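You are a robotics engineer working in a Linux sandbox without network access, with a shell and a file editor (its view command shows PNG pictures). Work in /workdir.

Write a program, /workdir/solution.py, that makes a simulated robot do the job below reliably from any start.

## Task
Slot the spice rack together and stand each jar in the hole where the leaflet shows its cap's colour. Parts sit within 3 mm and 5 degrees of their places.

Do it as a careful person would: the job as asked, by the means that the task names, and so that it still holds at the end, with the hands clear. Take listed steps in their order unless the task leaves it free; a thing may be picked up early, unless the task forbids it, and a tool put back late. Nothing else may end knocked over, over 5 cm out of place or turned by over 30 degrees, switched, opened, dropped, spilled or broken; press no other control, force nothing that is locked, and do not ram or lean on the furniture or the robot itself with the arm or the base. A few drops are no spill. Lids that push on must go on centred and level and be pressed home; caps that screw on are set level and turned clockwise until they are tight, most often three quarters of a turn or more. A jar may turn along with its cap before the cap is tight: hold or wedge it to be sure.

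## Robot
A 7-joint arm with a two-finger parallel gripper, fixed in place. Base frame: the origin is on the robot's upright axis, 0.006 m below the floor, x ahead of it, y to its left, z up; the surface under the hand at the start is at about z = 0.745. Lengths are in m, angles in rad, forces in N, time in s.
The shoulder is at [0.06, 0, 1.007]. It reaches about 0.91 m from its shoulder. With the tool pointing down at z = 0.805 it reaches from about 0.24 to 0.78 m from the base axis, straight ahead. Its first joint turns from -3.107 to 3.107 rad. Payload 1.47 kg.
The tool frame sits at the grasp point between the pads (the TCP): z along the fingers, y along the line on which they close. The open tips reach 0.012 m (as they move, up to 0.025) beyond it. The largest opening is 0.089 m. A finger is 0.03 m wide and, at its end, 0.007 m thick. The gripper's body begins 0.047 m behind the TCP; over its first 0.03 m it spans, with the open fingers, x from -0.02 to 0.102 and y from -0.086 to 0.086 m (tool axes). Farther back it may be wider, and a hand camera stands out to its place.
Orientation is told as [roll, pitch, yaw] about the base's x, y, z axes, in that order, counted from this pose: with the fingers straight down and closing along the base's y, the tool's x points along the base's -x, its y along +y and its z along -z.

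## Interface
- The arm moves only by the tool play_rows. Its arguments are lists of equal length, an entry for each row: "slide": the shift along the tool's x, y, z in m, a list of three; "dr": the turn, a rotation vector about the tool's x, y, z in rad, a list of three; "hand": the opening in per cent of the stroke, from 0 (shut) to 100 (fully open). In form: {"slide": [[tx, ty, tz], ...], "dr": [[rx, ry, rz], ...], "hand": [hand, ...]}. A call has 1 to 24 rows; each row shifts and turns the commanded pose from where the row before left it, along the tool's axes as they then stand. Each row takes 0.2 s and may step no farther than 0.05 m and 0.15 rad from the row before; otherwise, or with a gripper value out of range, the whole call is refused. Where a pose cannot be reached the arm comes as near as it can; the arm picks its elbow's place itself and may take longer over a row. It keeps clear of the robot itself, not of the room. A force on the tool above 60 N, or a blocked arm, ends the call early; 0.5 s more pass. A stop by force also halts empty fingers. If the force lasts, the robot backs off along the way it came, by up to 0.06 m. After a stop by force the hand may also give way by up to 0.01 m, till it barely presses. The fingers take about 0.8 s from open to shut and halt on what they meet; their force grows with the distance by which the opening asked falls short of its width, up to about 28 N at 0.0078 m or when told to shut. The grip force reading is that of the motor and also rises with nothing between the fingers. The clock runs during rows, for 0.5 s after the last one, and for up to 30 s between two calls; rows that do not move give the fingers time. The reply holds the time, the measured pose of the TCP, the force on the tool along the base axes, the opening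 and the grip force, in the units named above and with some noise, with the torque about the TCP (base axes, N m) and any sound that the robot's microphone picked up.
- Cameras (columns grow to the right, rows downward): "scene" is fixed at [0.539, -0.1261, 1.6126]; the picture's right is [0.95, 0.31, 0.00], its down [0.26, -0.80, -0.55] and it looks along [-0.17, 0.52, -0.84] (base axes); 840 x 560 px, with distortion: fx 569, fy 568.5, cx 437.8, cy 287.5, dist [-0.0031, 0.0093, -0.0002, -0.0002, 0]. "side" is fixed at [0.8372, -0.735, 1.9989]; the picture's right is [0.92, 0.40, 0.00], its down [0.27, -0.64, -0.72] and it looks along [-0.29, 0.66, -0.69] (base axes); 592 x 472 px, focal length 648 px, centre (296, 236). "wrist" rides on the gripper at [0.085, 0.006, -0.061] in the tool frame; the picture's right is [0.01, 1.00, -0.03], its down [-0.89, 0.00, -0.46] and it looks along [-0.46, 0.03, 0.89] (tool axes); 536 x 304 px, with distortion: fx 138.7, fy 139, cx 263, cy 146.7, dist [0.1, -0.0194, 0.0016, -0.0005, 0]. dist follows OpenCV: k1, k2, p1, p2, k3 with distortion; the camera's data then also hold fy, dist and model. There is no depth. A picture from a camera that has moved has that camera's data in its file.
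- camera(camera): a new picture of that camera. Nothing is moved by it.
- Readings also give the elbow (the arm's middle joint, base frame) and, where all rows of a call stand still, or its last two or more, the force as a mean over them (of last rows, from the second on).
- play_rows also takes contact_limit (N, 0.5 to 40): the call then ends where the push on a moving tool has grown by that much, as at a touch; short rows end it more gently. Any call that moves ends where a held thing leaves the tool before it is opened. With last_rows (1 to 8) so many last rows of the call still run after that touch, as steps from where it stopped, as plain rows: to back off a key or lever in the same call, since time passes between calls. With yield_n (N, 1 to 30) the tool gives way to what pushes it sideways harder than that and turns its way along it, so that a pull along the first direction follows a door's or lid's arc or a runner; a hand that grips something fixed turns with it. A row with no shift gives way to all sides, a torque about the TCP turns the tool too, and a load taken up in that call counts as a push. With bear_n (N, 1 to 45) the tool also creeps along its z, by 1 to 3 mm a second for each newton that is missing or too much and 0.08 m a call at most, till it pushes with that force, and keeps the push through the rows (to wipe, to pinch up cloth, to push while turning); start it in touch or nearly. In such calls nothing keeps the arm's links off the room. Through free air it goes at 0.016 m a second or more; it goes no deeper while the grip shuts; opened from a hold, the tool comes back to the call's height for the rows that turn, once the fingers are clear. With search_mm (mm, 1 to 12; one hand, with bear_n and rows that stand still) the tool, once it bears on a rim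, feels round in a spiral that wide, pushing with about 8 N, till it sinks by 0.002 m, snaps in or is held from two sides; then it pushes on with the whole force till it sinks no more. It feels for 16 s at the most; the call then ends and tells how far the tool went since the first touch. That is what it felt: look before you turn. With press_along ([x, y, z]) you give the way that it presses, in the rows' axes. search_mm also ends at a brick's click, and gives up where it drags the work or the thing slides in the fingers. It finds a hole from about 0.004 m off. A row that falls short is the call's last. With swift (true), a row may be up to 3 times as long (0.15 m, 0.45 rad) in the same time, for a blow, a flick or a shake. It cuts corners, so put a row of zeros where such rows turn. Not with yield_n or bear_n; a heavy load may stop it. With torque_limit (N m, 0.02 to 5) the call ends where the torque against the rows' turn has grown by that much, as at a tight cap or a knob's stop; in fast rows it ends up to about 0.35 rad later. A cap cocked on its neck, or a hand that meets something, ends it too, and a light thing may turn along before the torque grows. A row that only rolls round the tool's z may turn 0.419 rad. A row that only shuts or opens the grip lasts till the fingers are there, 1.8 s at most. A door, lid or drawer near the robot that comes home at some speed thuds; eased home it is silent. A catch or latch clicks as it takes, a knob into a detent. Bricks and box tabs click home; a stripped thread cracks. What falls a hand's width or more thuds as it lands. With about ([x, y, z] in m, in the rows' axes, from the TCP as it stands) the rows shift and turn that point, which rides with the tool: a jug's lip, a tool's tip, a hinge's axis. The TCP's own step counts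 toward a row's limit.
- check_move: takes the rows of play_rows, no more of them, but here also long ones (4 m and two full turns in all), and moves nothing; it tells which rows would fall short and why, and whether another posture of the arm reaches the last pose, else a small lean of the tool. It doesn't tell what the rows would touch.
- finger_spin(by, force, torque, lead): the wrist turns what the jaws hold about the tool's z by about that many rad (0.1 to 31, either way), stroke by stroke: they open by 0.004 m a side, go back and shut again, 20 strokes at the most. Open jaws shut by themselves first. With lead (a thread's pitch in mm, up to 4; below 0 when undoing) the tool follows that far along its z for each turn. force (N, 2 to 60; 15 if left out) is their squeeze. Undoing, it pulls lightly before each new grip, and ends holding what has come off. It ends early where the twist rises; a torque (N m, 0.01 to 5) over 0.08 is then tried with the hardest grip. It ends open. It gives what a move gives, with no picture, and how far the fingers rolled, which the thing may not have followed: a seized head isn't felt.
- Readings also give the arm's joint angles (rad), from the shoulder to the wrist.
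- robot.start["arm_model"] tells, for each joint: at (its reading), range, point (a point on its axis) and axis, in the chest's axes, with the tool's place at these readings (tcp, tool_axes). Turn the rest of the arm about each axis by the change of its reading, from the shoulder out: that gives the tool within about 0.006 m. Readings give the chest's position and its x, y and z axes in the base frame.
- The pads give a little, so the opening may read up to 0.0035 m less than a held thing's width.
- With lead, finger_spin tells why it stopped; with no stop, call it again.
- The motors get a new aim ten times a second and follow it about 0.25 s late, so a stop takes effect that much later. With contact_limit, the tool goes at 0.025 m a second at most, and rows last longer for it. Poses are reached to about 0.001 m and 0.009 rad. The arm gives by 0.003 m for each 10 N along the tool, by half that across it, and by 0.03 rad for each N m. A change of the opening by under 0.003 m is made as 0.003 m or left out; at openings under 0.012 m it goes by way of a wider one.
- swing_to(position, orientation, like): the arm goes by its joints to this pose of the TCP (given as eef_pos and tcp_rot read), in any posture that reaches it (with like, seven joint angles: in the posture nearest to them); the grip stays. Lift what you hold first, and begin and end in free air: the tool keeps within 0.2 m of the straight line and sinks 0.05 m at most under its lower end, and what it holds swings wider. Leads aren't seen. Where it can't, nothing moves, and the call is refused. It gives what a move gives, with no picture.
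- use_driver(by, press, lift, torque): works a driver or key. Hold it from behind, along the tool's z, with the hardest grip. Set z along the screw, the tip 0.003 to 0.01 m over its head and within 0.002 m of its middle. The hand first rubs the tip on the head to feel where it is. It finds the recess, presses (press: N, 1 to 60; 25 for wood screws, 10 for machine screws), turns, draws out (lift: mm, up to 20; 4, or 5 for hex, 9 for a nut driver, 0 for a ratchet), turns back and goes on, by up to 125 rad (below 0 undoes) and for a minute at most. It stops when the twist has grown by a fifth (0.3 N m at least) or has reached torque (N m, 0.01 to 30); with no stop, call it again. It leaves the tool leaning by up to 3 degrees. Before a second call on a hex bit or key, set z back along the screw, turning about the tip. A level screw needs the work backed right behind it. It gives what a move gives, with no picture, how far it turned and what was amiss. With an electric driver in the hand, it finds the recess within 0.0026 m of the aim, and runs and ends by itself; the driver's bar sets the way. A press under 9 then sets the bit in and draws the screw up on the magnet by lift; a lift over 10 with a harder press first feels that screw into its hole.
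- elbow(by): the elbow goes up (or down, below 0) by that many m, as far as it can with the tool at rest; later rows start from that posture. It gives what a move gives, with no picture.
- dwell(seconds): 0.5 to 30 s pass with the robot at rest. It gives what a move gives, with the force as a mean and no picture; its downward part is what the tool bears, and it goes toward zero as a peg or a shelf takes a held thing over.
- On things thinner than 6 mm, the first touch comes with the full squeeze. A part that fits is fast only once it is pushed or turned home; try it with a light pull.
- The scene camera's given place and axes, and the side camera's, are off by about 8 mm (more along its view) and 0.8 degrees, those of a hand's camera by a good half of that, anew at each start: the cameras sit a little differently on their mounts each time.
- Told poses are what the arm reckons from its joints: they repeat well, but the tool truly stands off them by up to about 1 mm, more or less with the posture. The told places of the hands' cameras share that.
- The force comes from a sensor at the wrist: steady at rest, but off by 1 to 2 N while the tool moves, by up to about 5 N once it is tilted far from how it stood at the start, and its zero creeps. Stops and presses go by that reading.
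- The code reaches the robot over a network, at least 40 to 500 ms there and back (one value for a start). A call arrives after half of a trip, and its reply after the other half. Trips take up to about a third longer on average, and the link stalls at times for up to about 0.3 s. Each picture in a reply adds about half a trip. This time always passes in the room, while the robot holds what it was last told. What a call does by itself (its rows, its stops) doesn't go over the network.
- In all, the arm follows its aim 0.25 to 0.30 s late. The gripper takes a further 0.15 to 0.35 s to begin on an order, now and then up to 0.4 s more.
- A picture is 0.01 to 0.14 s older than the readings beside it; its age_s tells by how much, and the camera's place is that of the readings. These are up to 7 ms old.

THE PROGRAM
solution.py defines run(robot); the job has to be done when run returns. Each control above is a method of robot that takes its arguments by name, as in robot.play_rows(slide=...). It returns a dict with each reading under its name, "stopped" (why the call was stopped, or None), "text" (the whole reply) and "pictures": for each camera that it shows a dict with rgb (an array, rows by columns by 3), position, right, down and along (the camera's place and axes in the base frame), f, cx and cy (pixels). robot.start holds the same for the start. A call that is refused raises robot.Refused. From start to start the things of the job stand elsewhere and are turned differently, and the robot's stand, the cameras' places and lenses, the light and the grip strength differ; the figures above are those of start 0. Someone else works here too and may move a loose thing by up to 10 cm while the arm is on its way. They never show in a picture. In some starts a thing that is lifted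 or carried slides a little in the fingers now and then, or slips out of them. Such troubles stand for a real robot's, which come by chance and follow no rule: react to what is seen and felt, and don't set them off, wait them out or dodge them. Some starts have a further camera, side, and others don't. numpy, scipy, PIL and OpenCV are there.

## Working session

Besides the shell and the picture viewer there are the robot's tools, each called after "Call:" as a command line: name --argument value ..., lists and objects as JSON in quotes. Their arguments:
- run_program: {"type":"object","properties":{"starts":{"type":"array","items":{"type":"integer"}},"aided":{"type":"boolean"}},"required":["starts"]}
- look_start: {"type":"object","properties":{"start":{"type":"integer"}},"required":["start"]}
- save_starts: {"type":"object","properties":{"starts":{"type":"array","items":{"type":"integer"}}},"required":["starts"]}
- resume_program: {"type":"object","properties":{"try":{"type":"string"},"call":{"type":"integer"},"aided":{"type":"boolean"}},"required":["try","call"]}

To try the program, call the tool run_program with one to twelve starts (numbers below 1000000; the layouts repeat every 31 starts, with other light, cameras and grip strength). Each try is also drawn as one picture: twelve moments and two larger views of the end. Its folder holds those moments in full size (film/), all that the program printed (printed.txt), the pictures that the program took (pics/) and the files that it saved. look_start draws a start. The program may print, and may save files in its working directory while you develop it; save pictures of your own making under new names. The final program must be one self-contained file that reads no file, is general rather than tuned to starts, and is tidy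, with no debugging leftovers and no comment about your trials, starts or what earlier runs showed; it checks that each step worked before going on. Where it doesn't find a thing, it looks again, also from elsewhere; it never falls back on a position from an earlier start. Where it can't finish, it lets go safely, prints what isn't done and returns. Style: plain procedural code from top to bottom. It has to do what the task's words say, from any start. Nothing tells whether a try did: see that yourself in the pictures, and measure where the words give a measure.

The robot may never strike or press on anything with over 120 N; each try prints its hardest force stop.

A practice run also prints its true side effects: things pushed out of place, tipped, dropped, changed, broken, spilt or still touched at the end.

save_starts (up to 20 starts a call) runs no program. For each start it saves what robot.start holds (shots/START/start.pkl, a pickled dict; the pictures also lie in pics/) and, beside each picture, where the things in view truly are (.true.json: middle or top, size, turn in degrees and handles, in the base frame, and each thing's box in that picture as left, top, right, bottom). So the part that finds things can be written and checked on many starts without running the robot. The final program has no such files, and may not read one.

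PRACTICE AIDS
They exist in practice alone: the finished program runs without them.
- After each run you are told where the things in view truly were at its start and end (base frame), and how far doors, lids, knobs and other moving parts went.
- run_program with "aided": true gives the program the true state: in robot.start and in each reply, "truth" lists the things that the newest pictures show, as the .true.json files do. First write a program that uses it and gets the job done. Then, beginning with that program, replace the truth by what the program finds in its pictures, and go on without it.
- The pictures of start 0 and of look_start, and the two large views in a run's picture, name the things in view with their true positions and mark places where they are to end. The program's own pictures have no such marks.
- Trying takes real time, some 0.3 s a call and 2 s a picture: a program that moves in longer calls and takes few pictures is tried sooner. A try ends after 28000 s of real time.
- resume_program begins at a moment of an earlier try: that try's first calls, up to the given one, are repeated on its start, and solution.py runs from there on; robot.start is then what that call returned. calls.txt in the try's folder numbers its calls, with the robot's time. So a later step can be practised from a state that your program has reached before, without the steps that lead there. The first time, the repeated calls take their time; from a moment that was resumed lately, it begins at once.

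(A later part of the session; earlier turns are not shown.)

```bash
cd /workdir && ls && wc -l src/*.py && cat build.sh && cat ed.py
```

```text
ba.py
build.sh
cal0.pkl
cal1.0.pkl
cal2.2.pkl
crop.py
dev.py
ed.py
ev.sh
exp
final_046.py
harness.py
lint.py
meas.py
mont.py
o1.txt
pick_shots.py
pics
pk.py
runs
shots
show.py
solution.py
src
start0
summ.py
t_146.py
t_a.py
t_b.py
t_cal.py
t_dim.py
t_dims.py
t_drag.py
t_fallen.py
t_grip.py
t_grip2.py
t_held.py
t_leaf.py
t_lean.py
t_lean2.py
t_lean3.py
t_moved.py
t_pecks.py
t_pk2.py
t_plan.py
t_q.py
t_q1.py
t_q10.py
t_q11.py
t_q2.py
t_q3.py
t_q4.py
t_q5.py
t_q6.py
t_q7.py
t_q8.py
t_q9.py
t_search.py
t_sim.py
t_slips.py
t_survey.py
t_swing.py
t_view.py
t_x.py
tops.py
v
  295 src/a_shapes.py
  296 src/b_vision.py
  301 src/c_search.py
  381 src/d_motion.py
  633 src/e_task.py
 1906 total
#!/bin/bash
# build.sh final | build.sh dev [LAST] [TRY STEP]
cd /workdir
if [ "$1" = final ]; then cat src/*.py | grep -v '^ *trace(' > solution.py
else
cat src/*.py harness.py > solution.py
echo "LAST = ${2:-99}" >> solution.py; echo "FAULTS = ${FAULTS:-dict()}" >> solution.py
if [ -n "$3" ]; then echo "RESUME = ('$3', $4)" >> solution.py
[ $4 -lt 31 ] && python3 -c "import pickle;print('resume at call',pickle.load(open('runs/$3/step%02d.pkl'%$4,'rb'))[1])"
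else echo "RESUME = None" >> solution.py; fi
fi
python3 -c "import solution"; rm -rf __pycache__
import re
F={k:'/workdir/src/'+v for k,v in dict(a='a_shapes.py',b='b_vision.py',c='c_search.py',d='d_motion.py',e='e_task.py').items()};F['h']='/workdir/harness.py'
def sub(f,a,b):
    f=F[f];s=open(f).read(); assert s.count(a)==1,(f,a,s.count(a)); open(f,'w').write(s.replace(a,b))
def func(f,name,new):
    f=F[f];s=open(f).read()
    i=s.index('\ndef %s('%name)+1; m=re.search(r'\n\n\n(?=\S)|\Z',s[i:]); j=i+m.start()
    if not new.strip(): open(f,'w').write(s[:i]+s[j+3:] if m.group() else s[:i-2]); return
    open(f,'w').write(s[:i]+new.strip('\n')+(s[j:] if m.group() else '\n'))
```

```bash
cd /workdir && cat src/e_task.py
```

```text
# ---------------------------------------------------------------- choosing a grasp

AMPLE = 0.005
RELEASE = 0.005
HEADINGS = np.arange(12) * np.pi / 6

# The ways to pinch each thing, the best first: its attitude before the hand, its width between the jaws, the place
# in its own frame, and the fingers' pitch. The last of each are for a thing that has fallen over.
BY_THE_EDGES = [(FLAT, 54, (x, 0, z), pitch) for z, pitch, places in [
    (2, 0, (26, 0, -26, 45, -45)), (5.2, 15, (26, 0, -26, -45)), (8.3, 0, (26, 0, -26, 45, -45)),
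    (8, 30, (0, -26, -60)), (2, 0, (-65,)), (9.8, 45, (0, -26, -60))] for x in places]
GRASPS = {
    "side": [(turn(yaw * UP) @ ON_EDGE, BOARD, place, pitch)
             for place, pitches in [((27, 20, 0), (0, 20, -20, 35)), ((-25, -18, 0), (0, 15))]
             for pitch in pitches for yaw in (0, np.pi)]
    + [(face @ turn(way * np.pi / 2 * UP), 40, (ROW_Y, 26, 0), way * pitch)
       for pitch in (30, 45, 0) for face in (FLAT, FACE_DOWN) for way in (1, -1)]
    + [(face @ turn(yaw * UP), FRONT_SHOULDER + TAB, (-ROW_Y, -26, 0), 0)
       for face in (FLAT, FACE_DOWN) for yaw in (0, np.pi)],
    "riser": [(ON_EDGE, BOARD, (x, 12, 0), pitch) for pitch in (0, 20, -20, 45) for x in (26, 0, -26)]
    + [(FLAT, RISER_HEIGHT, (x, 0, 0), pitch) for x, pitch in [
        (-90, 0), (90, 0), (-40, 0), (40, 0), (-90, 58), (-90, 45), (-50, 58), (-90, 25), (0, 25), (0, -20)]],
    "shelf": BY_THE_EDGES,
    "holder": BY_THE_EDGES,
    "jar": [(FLAT, 2 * CAP_RADIUS, (x, 0, z), pitch) for x, z, pitch in [
        (0, 18, 0), (0, 36, 0), (0, 39, 0), (0, 31, 20), (0, 31, -20), (0, 31, 35), (0, 31, 45), (4, 15, -45),
        (4, 15, -30), (-2, 15, 65), (0, 31, 55), (-6, 31, 45), (-8, 31, 49), (0, 0, -90), (0, 0, 90), (2, 0, -65),
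        (-2, 0, 115)]],
}

# How a thing may be put down on its way, to be gripped anew: its attitude, and whether it stands in a slot.
STOPS = {"side": [(ON_EDGE, True), (FLAT, False), (FACE_DOWN, False), (ON_EDGE, False)],
         "riser": [(ON_EDGE, False), (ON_END, True), (FLAT, False)],
         "shelf": [(FLAT, False)], "holder": [(FLAT, False)], "jar": [(FLAT, False), (ON_EDGE, False)]}


def twins(kind):
    """The turns after which a thing looks the same."""
    if kind == "jar":
        return [frame(axes=turn(angle * DEG * UP)) for angle in range(0, 360, 10)]
    half_turns = [] if kind == "side" else np.eye(3) * np.pi
    return [np.eye(4)] + [frame(axes=turn(vector)) for vector in half_turns]


def nearest_twin(kind, pose, like):
    """The pose, turned without changing its looks so as to lie as nearly like another as it can."""
    if kind == "jar":
        axes = pose[:3, :3].T @ like[:3, :3]
        return pose @ frame(axes=turn(np.arctan2(axes[1, 0] - axes[0, 1], axes[0, 0] + axes[1, 1]) * UP))
    return max((pose @ twin for twin in twins(kind)), key=lambda twin: np.sum(twin[:3, :3] * like[:3, :3]))


def is_near(thing, pose, shift, swing):
    """Whether a thing, as last seen, is within so many millimetres and degrees of a pose."""
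    off = rotvec(thing["pose"] @ inverse(nearest_twin(thing["kind"], pose, thing["pose"])))
    return apart(thing["pose"], pose) < shift * MM and np.linalg.norm(off) < swing * DEG


def grasp_styles(w, kind):
    """Ways to hold a thing, the best first: its pose in the tool frame, and its width between the jaws."""
    styles = []
    for attitude, width, place, pitch in GRASPS[kind]:
        pose, width = frame(axes=attitude) @ frame(-w["mm"] * np.array(place)), width * w["mm"]
        tool = frame(axes=facing(0, pitch * DEG)) @ frame((0.01 - tip_reach(width)) * UP)
        if kind in UPRIGHTS:  # upright fingers stay off a fallen board's ground; leaning ones need room below it
            lowest = height_range(w, kind, pose)[0] + (0.8 - 0.16 * abs(pitch)) * MM
            tool = shifted(tool, max(lowest - outward(tool, hand_points(width))[:, 2].min(), 0) * UP)
        styles.append((inverse(tool) @ pose, width))
    return styles


def way_up(tool):
    """The steepest way along the pads, so long that it gains one metre of height."""
    way = UP - tool[2, 1] * tool[:3, 1]
    return way / way[2]


def best_hold(w, thing, poses, style, slack):
    """Of the tool poses that hold a thing in one style at one of some poses, a roomy one: (room, tool pose).

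    An earlier pose is preferred unless a later one gives clearly more room.
    """
    grip, width = style
    things, hand = obstacles(w, thing), np.vstack([hand_points(width), hand_points(min(width + slack, WIDEST))])
    best, roll_cost = (-1.0, None), 0.01 if thing["kind"] == "jar" else 0
    for pose in poses:
        floor = min(height_range(w, thing["kind"], pose)[0], w["table"] + TRAY * w["mm"])
        to_beat = best[0] + 0.0015 * (best[0] > 0)
        for tool in sorted(pose @ twins(thing["kind"]) @ inverse(grip), key=lambda tool: -tool[:2, 0] @ tool[:2, 3]):
            cost = 0.0002 * wrap(bearing(tool[:, 0]) - bearing(tool[:, 3])) ** 2 + roll_cost * abs(tool[2, 1])
            if tool[2, 2] > 0.1 or abs(tool[2, 1]) > 0.75 or to_beat > 0.012 - cost:
                continue
            if all(at_ease(at) and links_clear(w, things, at) for at in (tool, shifted(tool, 0.06 * way_up(tool)))):
                points = outward(tool, hand)
                gap = min(room(w, things, points), room(w, things, points + 0.02 * way_up(tool)),
                          3 * (points[:, 2].min() - floor), 0.012) - cost
                if gap > to_beat:
                    best, to_beat = (gap, tool), gap
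        if best[0] > AMPLE:
            break
    return best


def ways_to_leave(w, thing, goals, least_room):
    """The styles of grasp that can leave a thing at one of some poses: (rank, style, room, tool pose)."""
    ways = [(rank, style, *best_hold(w, thing, goals, style, RELEASE))
            for rank, style in enumerate(grasp_styles(w, thing["kind"]))]
    return [way for way in ways if way[2] > least_room]


def choose_grasp(w, thing, pose, ways, least_room):
    """How best to take a thing from a pose so as to leave it in one of some ways; None if it cannot be done."""
    best, best_worth = None, -1.0
    for rank, style, gap_there, leave in ways:
        for slack in [0.008] if thing["kind"] in UPRIGHTS and style[1] > 0.01 else [0.02, 0.008]:
            cost = 0.0004 * rank + 0.002 * thing["tried"].count(rank) - 0.02 * slack
            if min(1.5 * gap_there, AMPLE) - cost > best_worth:
                gap, take = best_hold(w, thing, [pose], style, slack)
                worth = min(gap, 1.5 * gap_there, AMPLE) - cost
                if gap > least_room and worth > best_worth:
                    best = dict(thing=thing, rank=rank, grip=style[0], width=style[1], slack=slack,
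                                take=take, leave=leave, gap=gap, worth=worth)
                    best_worth = worth
                    trace("note", best, there=gap_there)
    return best


def resting_poses(w, thing, attitude, in_slot):
    """Poses of one attitude in which a thing can be left for a while.

    An upright board goes on the foot or lies across a flat board; other things go where a flat board lay.
    """
    kind, spots, things = thing["kind"], w["beds"], obstacles(w, thing)
    yaws = [0, np.pi] if in_slot else HEADINGS
    if kind in UPRIGHTS:
        spots = [home_pose(w, frame([x, y, FOOT_HEIGHT / 2 - in_slot * SLOT_DEPTH]))
                 for y in ([RISER_Y] if in_slot else [0, -42, 42]) for x in (0, -45, 45)]
        spots += flat_spots(w, BOARD / 2) if abs(attitude[2, 2]) > 0.9 else []
        things = [other for other in things if other is not w["foot"]]
    elif attitude is FLAT:
        yaws = [0]
    points = surface_points(w, kind) @ attitude.T
    balanced = frame(-np.r_[points.mean(0)[:2], points[:, 2].min()], attitude)
    poses = [spot @ frame(axes=turn(yaw * UP)) @ balanced for spot in spots for yaw in yaws]
    return [pose for pose in poses if room(w, things, outward(pose, surface_points(w, kind)) + 0.007 * UP) > 0.006]


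def plan_move(w, thing, goal):
    """How to bring a thing to a goal, or else to a stop where it can be gripped anew; None if there is no way."""
    ways = ways_to_leave(w, thing, [goal], -0.001)
    plan = choose_grasp(w, thing, thing["pose"], ways, 0)
    for stop in STOPS[thing["kind"]]:
        if plan is None:
            onward = [choose_grasp(w, thing, pose, ways, 0) for pose in resting_poses(w, thing, *stop)
                      if not is_near(thing, pose, 20, 20)]
            onward = sorted(filter(None, onward), key=lambda later: -later["worth"])
            ways += ways_to_leave(w, thing, [later["take"] @ later["grip"] for later in onward], 0)
            plan = choose_grasp(w, thing, thing["pose"], ways, 0)
    plan = plan or choose_grasp(w, thing, thing["pose"], ways, -0.002)  # the fingers will feel their way
    return plan and dict(plan, direct=apart(plan["leave"] @ plan["grip"], goal) < MM)


# ---------------------------------------------------------------- taking and placing

# Where to feel for an opening: all round for a hole, to and fro for a long slot.
ALL_ROUND = [0.36 * MM * np.sqrt(k) * np.array([np.cos(2.4 * k), np.sin(2.4 * k), 0]) for k in range(18)]
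TO_AND_FRO = [0.25 * MM * k * (-1) ** k for k in (0, 2, 3, 4, 5, 6, 7, 8, 9)]

# The heights of a load's two ends over a rim, before and after they are lowered.
FIRST_END_IN = np.array([[3, 12], [-5, 4]]) * MM
SECOND_END_IN = np.array([[-5, 3], [-6, -5]]) * MM
BOTH_ENDS_IN = np.array([[4, 4], [-8, -8]]) * MM


def pick_up(w, plan):
    """Grip a thing and lift it clear, making sure from above and from between the fingers that it is still there."""
    thing, width = plan["thing"], plan["width"]
    kind, name, w["spot"] = thing["kind"], thing["name"], thing["pose"][:3, 3]
    tips = outward(plan["take"], hand_points(width))[:, 2].min()
    w["opening"] = thing["opening"] = min(width + plan["slack"], WIDEST)
    hover = max(height_range(w, kind, thing["pose"])[1] + 0.025, over_jars(w)) - tips
    travel(w, shifted(plan["take"], hover * way_up(plan["take"])))
    shots = look(w)
    if not refit(w, shots, [thing], LEVEL, leanings(w, thing)):
        raise RuntimeError(f"the {name} is not where it was")
    for other in loose(w):
        if other["pose"] is not None and apart(other["pose"], thing["pose"]) < 0.25 and is_gone(w, shots, other):
            raise RuntimeError(f"the {other['name']} is not where it was")
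    thing["pose"] = thing["taken from"] = nearest_twin(kind, thing["pose"], plan["take"] @ plan["grip"])
    flat_out = kind in UPRIGHTS and has_fallen(thing)
    tool = thing["pose"] @ inverse(plan["grip"])
    above, below = shifted(tool, (hover - 0.01) * way_up(tool)), shifted(tool, -0.002 * flat_out * way_up(tool))
    if not play(w, straight(w["aim"], above, 0.005) + straight(above, below, 0.005), contact_limit=3):
        on_ledge = tips < w["table"] + (TRAY + BATTEN + 2 * BOARD) * w["mm"]
        trace("touched", np.round((w["aim"] - tool)[:3, 3] / MM, 1))
        if w["aim"][2, 3] > tool[2, 3] + (0.008 if on_ledge else 0.002):
            raise RuntimeError(f"the fingers met something on their way to the {name}")
        rise(w, max(0.7 * (tip_reach(width) - tip_reach(w["opening"])), 0.001))  # the tips advance as they shut
    if not flat_out and is_gone(w, look(w), thing):
        raise RuntimeError(f"the {name} is not between the fingers")
    set_jaws(w, max(width - (0.004 if kind == "jar" else 0.008), 0))
    trace("gripped", w["now"]["gripper_width"], round(width, 4), w["now"]["ft_force"], w["now"]["moment"])
    if not -0.002 < w["now"]["gripper_width"] - width < 0.0035:
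        set_jaws(w, max(width, w["now"]["gripper_width"]) + plan["slack"])
        raise RuntimeError(f"the fingers did not close on the {name}")
    w["held"], w["grip"] = thing, inverse(tool_pose(w["now"])) @ thing["pose"]
    w["grip"][1, 3] = plan["grip"][1, 3]
    rise(w, 0.04)


def drag_worth(w, thing, shift):
    """What dragging a thing promises: room for a grasp, and nothing tall in the way.

    A drag across the thing, towards the middle of the table and on a line not just tried, is preferred.
    """
    pose = shifted(thing["pose"], shift)
    tall = [other for other in obstacles(w, thing) if other["kind"] in ("jar", "side", "leaflet")]
    gaps = [best_hold(w, thing, [pose], style, 0.01)[0] for style in grasp_styles(w, thing["kind"])]
    again = sum(abs(shift @ unit(last)) for last in thing["drags"][-1:])
    return (max(*gaps, -0.01) + 2 * min(room(w, tall, outward(pose, surface_points(w, thing["kind"]))), AMPLE)
            + 0.4 * abs(shift @ pose[:3, 1]) + 0.07 * shift @ unit(w["middle"] - pose[:3, 3]) - 0.4 * again)


def drag_free(w, thing):
    """Draw a thing that lies hemmed in aside with the shut fingertips, then halfway back off whatever it has met."""
    things, points = obstacles(w, thing), outward(thing["pose"], surface_points(w, thing["kind"]))
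    w["spot"], depth = points.mean(0), np.ptp(points[:, 2])
    shift = max((0.034 * turn(heading * UP)[0] for heading in HEADINGS), key=lambda shift: drag_worth(w, thing, shift))
    tools = [frame(w["spot"] + (tip_reach(0) + 0.005) * UP, facing(heading)) for heading in HEADINGS]
    gaps = [min(room(w, things, outward(at, hand_points(0))) if at_ease(at) and links_clear(w, things, at) else -1
                for at in (tool, shifted(tool, shift))) for tool in tools]
    if depth > 0.06 or max(gaps) < -0.003 or len(thing["drags"]) == 4:
        raise RuntimeError(f"there is no way to take hold of the {thing['name']}")
    tool, w["opening"] = tools[np.argmax(gaps)], 0
    travel(w, shifted(tool, (depth / 2 + 0.015) * UP))
    if not creep(w, shifted(tool, -0.01 * UP), 3):
        aside, push = shifted(w["aim"], shift), 6 if thing["kind"] == "jar" else 14
        play(w, straight(w["aim"], aside, 0.003) + straight(aside, shifted(aside, -shift / 2), 0.003), bear_n=push)
    trace("dragged", shift, w["now"]["ft_force"], w["now"]["stopped"])
    thing.update(pose=None, tried=[], drags=thing["drags"] + [shift])
    rise(w, 0.1)
    look_round(w)


def measure_grip(w, shots, give, wobble, swings=(0, -6, 6, -13, 13, -21, 21)):
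    """The load's pose in the tool frame, as it may have slid in the fingers and swung by some degrees.

    Give and wobble are its leeway along and across the pads, in millimetres and degrees.
    """
    tool, load = tool_pose(w["now"]), w["held"]
    stiffness = leeway([give, wobble, 4], [wobble, give, 0.7 * wobble], tool[:3, :3])
    guesses = [turned(shifted(load["pose"], -sag * MM * UP), swing * DEG * tool[:3, 1], outward(tool, PAD_DEPTH * UP))
               for swing in swings for sag in range(0, 40, 8)]
    refit(w, shots, [load], stiffness, guesses[1:])
    if give > 1:
        guesses = [shifted(load["pose"], slide * MM * cross(UP, tool[:3, 1])) for slide in range(-24, 25, 6) if slide]
        refit(w, shots, [load], stiffness, guesses)
    return inverse(tool) @ load["pose"]
< truncated lines 261-329 >
def with_ends_shifted(pose, ends, shifts):
    """A pose after two of its points have been shifted, the first as far as their fixed distance allows."""
    before, after = unit(ends[1] - ends[0]), unit(ends[1] + shifts[1] - ends[0] - shifts[0])
    return shifted(turned(pose, np.cross(before, after), ends[1]), shifts[1])


def feel_in(w, goal, ends, trials, heights):
    """Lower the load's two ends from one pair of heights over their goal to another, with a light touch.

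    Where it is stopped or swung, it lifts and goes on to the next trial: a pair of sideways offsets for the ends.
    Gives the pair with which it went in, or None.
    """
    for offsets in np.array(trials):
        above, below = [with_ends_shifted(goal, ends, offsets + np.outer(pair, UP)) @ inverse(w["grip"])
                        for pair in heights]
        if not creep(w, above, 4) and w["aim"][2, 3] > above[2, 3] + 0.002:
            trace("too high", np.round((w["aim"] - above)[:3, 3] / MM, 1))
            break
        went_in = creep(w, below, 1.5)
        trace("peck", went_in, np.round((outward(w["held"]["pose"] @ inverse(goal), ends) - ends) @ w["foot"]["pose"][:3, :3] / MM, 1).tolist(), w["now"]["ft_force"], w["now"]["moment"])
        if not has_swung(w) and went_in:
            return offsets
    return None


def lower_ends(w, goal, reach, axis=0):
    """The way along the load at its goal, and two points that far out on its underside, the camera's side first."""
    way = goal[:3, axis] * np.copysign(1, goal[:3, axis] @ w["aim"][:3, 0])
    middle = np.r_[goal[:2, 3], height_range(w, w["held"]["kind"], goal)[0]]
    return way, middle + np.outer([1, -1], way) * reach * w["mm"]


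def side_offset(w, point):
    """How far the rack's side nearest to a point stands or leans off its place there."""
    side = min((part for part in rack(w) if part["kind"] == "side"),
               key=lambda part: np.linalg.norm(part["pose"][:3, 3] - point))
    way = w["foot"]["pose"][:3, 0]
    return way * (way @ (outward(side["pose"] @ inverse(home_pose(w, side["home"])), point) - point))


def slot_into_foot(w, goal, depths):
    """Dip one end of the held board into its slot, draw it against the slot's end, and lower the other end."""
    axis = np.argmin(np.abs(goal[2, :2]))
    way, ends = lower_ends(w, goal, SHAPES[w["held"]["kind"]]["half"][axis], axis)
    asides = np.outer(TO_AND_FRO, cross(UP, way))
    trials = [[aside - 3 * MM * way] * 2 for aside in asides]
    offsets = feel_in(w, goal, ends, trials, depths[0] + FIRST_END_IN)
    if offsets is None:
        return False
    trials = [offsets + (3.7 + 0.5 * k) * MM * way + np.outer([0, 1], asides[k]) for k in range(5)]
    offsets = feel_in(w, goal, ends, trials, depths[0] + SECOND_END_IN)
    return offsets is not None and press_home(w, with_ends_shifted(goal, ends, offsets))


def slot_onto_sides(w, goal, depths):
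    """Slip the held board over the sides' tabs, one end after the other at each depth where it can catch."""
    way, ends = lower_ends(w, goal, SIDE_X)
    leans = np.array([side_offset(w, end + depths[0] * UP) for end in ends])
    offsets = leans[[0, 0]]
    for depth in depths:
        offsets = feel_in(w, goal, ends, [offsets + aside for aside in ALL_ROUND], depth + FIRST_END_IN)
        if offsets is None:
            return False
        if depth == depths[0]:
            offsets[1] += leans[1] - leans[0]
        trials = [offsets + np.outer([0, 1], aside) for aside in ALL_ROUND]
        offsets = feel_in(w, goal, ends, trials, depth + SECOND_END_IN)
        if offsets is None:
            return False
        offsets -= np.outer(offsets @ way, way)
    return press_home(w, with_ends_shifted(goal, ends, offsets))


def stand_in_hole(w, goal, depths):
    """Stand the held jar in its hole."""
    _, ends = lower_ends(w, goal, JAR_RADIUS)
    offsets = feel_in(w, goal, ends, [[2 * aside] * 2 for aside in ALL_ROUND], depths[0] + BOTH_ENDS_IN)
    return offsets is not None and press_home(w, shifted(goal, offsets[0]))


def press_home(w, goal):
    """Lower the load until it bears; gives whether that is at its goal."""
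    for push in (3, 6):
        creep(w, shifted(goal, -0.005 * UP) @ inverse(w["grip"]), push)
        trace("down", np.round((w["held"]["pose"] - goal)[:3, 3] / MM, 1), w["now"]["ft_force"], w["now"]["moment"])
        if w["held"]["pose"][2, 3] < goal[2, 3] + (0.007 if w["held"]["kind"] == "jar" else 0.004):
            return True
    return False


def draw_rack_near(w):
    """By the board that is held in its slot, draw the foot nearer if the back row is at the end of the reach."""
    start, place = w["aim"], home_pose(w, frame([0, ROW_Y, SIDE_HEIGHT]))[:3, 3] + 0.07 * UP
    spare = FULL_STRETCH - posture(frame(place, facing(0)))[1]
    if spare < 0.004:
        creep(w, shifted(start, (0.012 - spare) * unit((SHOULDER - place) * [1, 1, 0]) + MM * UP), 8)
        trace("drawn near", spare, (w["aim"] - start)[:3, 3], w["now"]["ft_force"])
        for part in rack(w):
            part["pose"] = shifted(part["pose"], (w["aim"] - start)[:3, 3] * [1, 1, 0])


def put_in(w, home, depths, like):
    """Bring the load over its place in the rack, see exactly how both lie, lower it in and let go."""
    load = w["held"]
    lower = {"jar": stand_in_hole, "side": slot_into_foot, "riser": slot_into_foot}.get(load["kind"], slot_onto_sides)
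    for gap in (0.03, 0.05, 0.04, 0.035):
        goal = nearest_twin(load["kind"], home_pose(w, home), like)
        shots = carry_to(w, shifted(goal, (depths[0] + gap) * UP))
        if follow_rack(w, shots) and apart(goal, home_pose(w, home)) < 0.01:
            goal = nearest_twin(load["kind"], home_pose(w, home), load["pose"])
            if lower(w, goal, depths):
                if load["kind"] in UPRIGHTS:
                    draw_rack_near(w)
                let_go(w)
                return
    raise RuntimeError(f"the {load['name']} does not go in")


def in_place(w, thing, home):
    """Whether a thing, as last seen, sits at a place in the rack."""
    trace("sits", w, thing, home)
    shift, swing = (8, 8) if thing["kind"] == "jar" else (3, 4)  # a jar that near can only be in its hole
    return is_near(thing, home_pose(w, home), shift, swing)


def sits_well(w, shots, thing, home):
    """Whether the pictures show a thing at a place in the rack."""
    roll = 0.02 if thing["kind"] in FLAT_BOARDS else 1  # a flat board's roll is set by the shoulders under it
    demand = 0.7 if thing["kind"] == "shelf" else 0.9  # the shelf stands out little against the foot
    stiffness = leeway([1, 1, 2], [roll, 1, 1], w["foot"]["pose"][:3, :3])
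    seated = nearest_twin(thing["kind"], home_pose(w, home), thing["pose"])
    return refit(w, shots, [thing], stiffness, [seated], (4, 2, 1.5, 1), demand) and in_place(w, thing, home)


def look_at_rack(w):
    shots = [look_at(w, outward(w["foot"]["pose"], [x, 0, 0.04]), 0, 0.1, 0.21)[0] for x in (-0.1, 0.1)]
    return shots + look(w, ["scene"])


def measure_leans(w, shots):
    """Set the rack's boards at their places; a side may stand upright there or lean on either wall of its slot."""
    stiffness = leeway([1, 0.2, 0.1], [0.05, 1, 0.2], w["foot"]["pose"][:3, :3])
    for part in rack(w)[1:]:
        part["pose"] = home_pose(w, part["home"])
        if part["kind"] == "side":
            refit(w, shots, [part], stiffness, leanings(w, part), (3, 2, 1.5, 1))


def check_placed(w, thing, home):
    """Make sure that a thing that has just been let go sits at its place, and count it to the rack."""
    shots = look(w) if thing["kind"] == "jar" else look_at_rack(w)
    if not (follow_rack(w, shots) and sits_well(w, shots, thing, home)):
        for heading in (-1.4, 1.4):
            shots += look_at(w, thing["pose"][:3, 3], heading, 0, 0.2)
        if not (follow_rack(w, shots) and sits_well(w, shots, thing, home)):
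            raise RuntimeError(f"the {thing['name']} does not sit well")
    thing["home"] = home
    if thing["kind"] != "jar":
        measure_leans(w, shots)


def free_hands(w):
    """Leave whatever is held on a free place, and bring the hand up clear of things."""
    load = w["held"]
    if load is not None:
        poses = [pose for stop in STOPS[load["kind"]] for pose in resting_poses(w, load, *stop)]
        gap, tool = best_hold(w, load, poses, (w["grip"], w["now"]["gripper_width"]), RELEASE)
        set_down(w, tool @ w["grip"] if gap > 0 else load["taken from"])
    azimuth, radius, height, heading = to_polar(w["aim"])[:4]
    try:
        rise(w, max(w["table"] + 0.2 - height, 0.005))
    except RuntimeError:  # a leaning arm may be barred by the robot's own body
        move(w, arc(w["aim"], eased(w, from_polar(azimuth, radius, w["table"] + 0.26, heading))))


# ---------------------------------------------------------------- the job

def open_steps(w):
    """The leaflet's steps that are still open: what goes where on the foot, and how far above that it can catch."""
    floor = FOOT_HEIGHT / 2 - SLOT_DEPTH
    across = turn(np.pi / 2 * UP) @ ON_EDGE
    far = np.copysign(SIDE_X, w["foot"]["pose"][:3, 0] @ (w["middle"] - SHOULDER))
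    todo = [("side", frame([x, 0, floor + SIDE_HEIGHT / 2], across), [SLOT_DEPTH]) for x in (far, -far)]
    todo += [("riser", frame([0, RISER_Y, floor + RISER_HEIGHT / 2], ON_EDGE), [SLOT_DEPTH]),
             ("shelf", frame([0, ROW_Y, floor + SHELF_SHOULDER + BOARD / 2]),
              [SIDE_HEIGHT - SHELF_SHOULDER, BACK_SHOULDER - SHELF_SHOULDER]),
             ("holder", frame([0, -ROW_Y, floor + FRONT_SHOULDER + BOARD / 2]), [TAB]),
             ("holder", frame([0, ROW_Y, floor + BACK_SHOULDER + BOARD / 2]), [TAB])]
    for colour, (x, y) in zip(w["order"], HOLES):
        bottom = floor + SHELF_SHOULDER + BOARD if y > 0 else FOOT_HEIGHT / 2
        rim = floor + (BACK_SHOULDER if y > 0 else FRONT_SHOULDER) + BOARD
        todo.append((f"{colour} jar", frame([x, y, bottom + JAR_HEIGHT / 2]), [rim - bottom]))
    taken = [thing["home"] for thing in w["things"] if thing["home"] is not None]
    return [step for step in todo if all(apart(step[1], home) > 1 for home in taken)]


def attempt(w, name, home, depths):
    """Make one move with a thing of that name towards a place in the rack. Gives whether it now sits there."""
    things = [thing for thing in loose(w) if thing["name"] == name and thing["pose"] is not None]
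    if not things:
        raise RuntimeError(f"the {name} is not to be seen")
    for thing in things:
        if in_place(w, thing, home):
            thing["home"] = home
            return True
    things.sort(key=lambda thing: (has_fallen(thing), np.hypot(*thing["pose"][:2, 3])), reverse=True)
    plans = [plan_move(w, thing, home_pose(w, home)) for thing in things]
    plan = max(filter(None, plans), key=lambda plan: (plan["gap"] > 0) - len(plan["thing"]["tried"]) // 3, default=None)
    thing = plan["thing"] if plan else things[0]
    trace("plan", name, plan)
    if plan is None or has_fallen(thing) and len(thing["tried"]) > 2:
        drag_free(w, thing)
        return False
    thing["tried"].append(plan["rank"])
    pick_up(w, plan)
    thing["tried"] = thing["tried"][-1:]
    if plan["direct"]:
        put_in(w, home, np.array(depths) * w["mm"], plan["leave"] @ plan["grip"])
        check_placed(w, thing, home)
    else:
        set_down(w, plan["leave"] @ plan["grip"])
    return plan["direct"]


def inspect(w):
    """Look the rack over; a jar that is not seen at its place counts as loose again."""
    shots = look_at_rack(w)
    for heading in (-1.4, 1.4):
        shots += look_at(w, outward(w["foot"]["pose"], 0.04 * UP), heading, 0, 0.24)
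    if not follow_rack(w, shots):
        raise RuntimeError("the rack is not where it was")
    measure_leans(w, shots)
    for jar in racked_jars(w):
        if not sits_well(w, shots, jar, jar["home"]) and jar["shown"] > 40:
            print(f"The {jar['name']} does not seem to sit well.")
            jar["home"] = None


def persist(action, w, *details):
    """Try an action up to three times. Gives whether it went through."""
    for _ in range(3):
        try:
            action(w, *details)
            return True
        except (RuntimeError, w["robot"].Refused) as setback:
            print(f"Setback: {setback}.")
            trace("SETBACK", action.__name__, setback)
    return False


def do_step(w, name, home, depths):
    """Bring one thing to its place in the rack, looking round and trying again after any setback."""
    setbacks = []
    for _ in range(18):
        try:
            if attempt(w, name, home, depths):
                return True
            setbacks = []
        except (RuntimeError, w["robot"].Refused) as setback:
            print(f"Setback: {setback}.")
            trace("SETBACK", setback)
            setbacks.append(str(setback))
            if not persist(free_hands, w) or setbacks.count(str(setback)) == 4:
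                return False
            persist(look_round, w)
            if name in FLAT_BOARDS:
                persist(inspect, w)
    return False


def new_world(robot):
    boards = [("foot", "dark wood"), ("side", "light wood"), ("side", "light wood"), ("riser", "light wood"),
              ("holder", "light wood"), ("holder", "light wood"), ("shelf", "dark wood")]
    things = [dict(kind=kind, name=f"{tone} jar" if kind == "jar" else kind, tone=tone, pose=None, home=None,
                   tried=[], drags=[]) for kind, tone in boards + [("jar", tone) for tone in CAPS]]
    things[0]["home"] = np.eye(4)
    tool = tool_pose(robot.start)
    return dict(robot=robot, now=robot.start, aim=tool, opening=WIDEST, held=None, grip=None, mm=MM, table=0.745,
                sight=robot.start["pictures"]["wrist"]["along"] @ tool[:3, :3], middle=tool[:3, 3],
                eye=np.array(robot.start["pictures"]["scene"]["position"]), spot=tool[:3, 3],
                mount={name: np.eye(4) for name in CAMERAS}, things=things, foot=things[0],
                leaflet=dict(kind="leaflet", pose=None), cabinet=frame(9 * UP), order=None, beds=[])


def run(robot):
    w = new_world(robot)
    if not persist(survey, w):
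        print("Not done: the rack and the jars, as the table could not be made out.")
        return
    for _ in range(2):
        for name, home, depths in open_steps(w):
            if abs(w["now"]["joint angles"][2]) > 0.9 or w["now"]["joint angles"][5] < 0:
                persist(stand_back, w)
            if not do_step(w, name, home, depths) and (w["held"] is not None or "jar" not in name):
                break
        persist(inspect, w)
        if w["held"] is not None or not open_steps(w):
            break
    if not persist(free_hands, w) and w["held"] is not None:
        persist(put_down_here, w)
    persist(stand_back, w)
    left = [name for name, _, _ in open_steps(w)]
    print(f"Not done: {', '.join(left)}." if left else "The rack is built and each jar stands in its hole.")
```

```bash
cd /workdir && sed -n 258,332p src/e_task.py
```

```text
        guesses = [shifted(load["pose"], slide * MM * cross(UP, tool[:3, 1])) for slide in range(-24, 25, 6) if slide]
        refit(w, shots, [load], stiffness, guesses)
    return inverse(tool) @ load["pose"]


def has_swung(w):
    """Whether a touch has swung a flat board in the fingers; if so, its new grip is noted."""
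    tool, load, before = tool_pose(w["now"]), w["held"], w["held"]["pose"]
    if load["kind"] in FLAT_BOARDS:
        guesses = [turned(before, swing * DEG * tool[:3, 1], outward(tool, PAD_DEPTH * UP)) for swing in (-1.5, 1.5)]
        refit(w, look(w), [load], leeway([0.01, 0.01, 0.5], [0.01, 2, 0.01], tool[:3, :3]), guesses, (3, 2, 1))
    if is_near(load, before, 2, 0.5):
        return False
    w["grip"] = inverse(tool) @ load["pose"]
    return True


def carry_to(w, pose):
    """Bring the load to a pose in free air and see how it lies in the fingers. Gives the pictures taken there.

    The hand's camera sees only the edge of a board that is held by its faces, so that is shown to the fixed camera.
    """
    edge_on = abs(w["grip"][1, 2]) > 0.9
    if edge_on:
        azimuth, radius, _, _, *lean = to_polar(pose @ inverse(w["grip"]))
        place = azimuth, min(radius, 0.45), w["table"] + 0.23
        across = bearing(w["eye"] - from_polar(*place, 0)[:3, 3]) + np.pi / 2
        travel(w, from_polar(*place, wrap(2 * (across - azimuth)) / 2, *lean))
        w["grip"] = measure_grip(w, look(w, ["scene"]), 4, 0.04)
    travel(w, pose @ inverse(w["grip"]))
    shots = look(w)
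    if edge_on:
        grip = measure_grip(w, shots[1:], 0.1, 0.04, [0])
        if grip[2, 3] > w["grip"][2, 3] + 0.0025:  # it has slid on since
            w["grip"] = grip
    else:
        w["grip"] = measure_grip(w, shots, 1 if w["held"]["kind"] == "jar" else 4, 0.3)
    return shots


def let_go(w):
    """Open the jaws a little and draw the hand up and away."""
    load, w["held"] = w["held"], None
    set_jaws(w, w["now"]["gripper_width"] + RELEASE)
    tips = outward(w["aim"], hand_points(w["opening"]))[:, 2].min()
    rise(w, max(height_range(w, load["kind"], load["pose"])[1] + 0.03 - tips, 0.07))


def put_down_here(w):
    """Lower the load until it bears on something, and let go."""
    drop = height_range(w, w["held"]["kind"], w["held"]["pose"])[0] - w["table"] + 0.005
    creep(w, shifted(w["aim"], -drop * UP), 2)
    let_go(w)


def set_down(w, goal):
    """Leave the load at a pose on a level place or, if it is an upright board, in a slot."""
    load = w["held"]
    in_slot = (load["kind"] in UPRIGHTS and abs(goal[2, 2]) < 0.1
               and height_range(w, load["kind"], goal)[0] < w["table"] + (FOOT_HEIGHT - 5) * w["mm"])
    for gap in (0.04, 0.06, 0.05):
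        carry_to(w, shifted(goal, gap * UP))
        goal = nearest_twin(load["kind"], goal, load["pose"])
        creep(w, shifted(goal, 0.02 * UP) @ inverse(w["grip"]), 2)
        if not in_slot or slot_into_foot(w, goal, [SLOT_DEPTH * w["mm"]]):
            break
    put_down_here(w)


def home_pose(w, home):
    return w["foot"]["pose"] @ frame(home[:3, 3] * w["mm"], home[:3, :3])


def with_ends_shifted(pose, ends, shifts):
    """A pose after two of its points have been shifted, the first as far as their fixed distance allows."""
```

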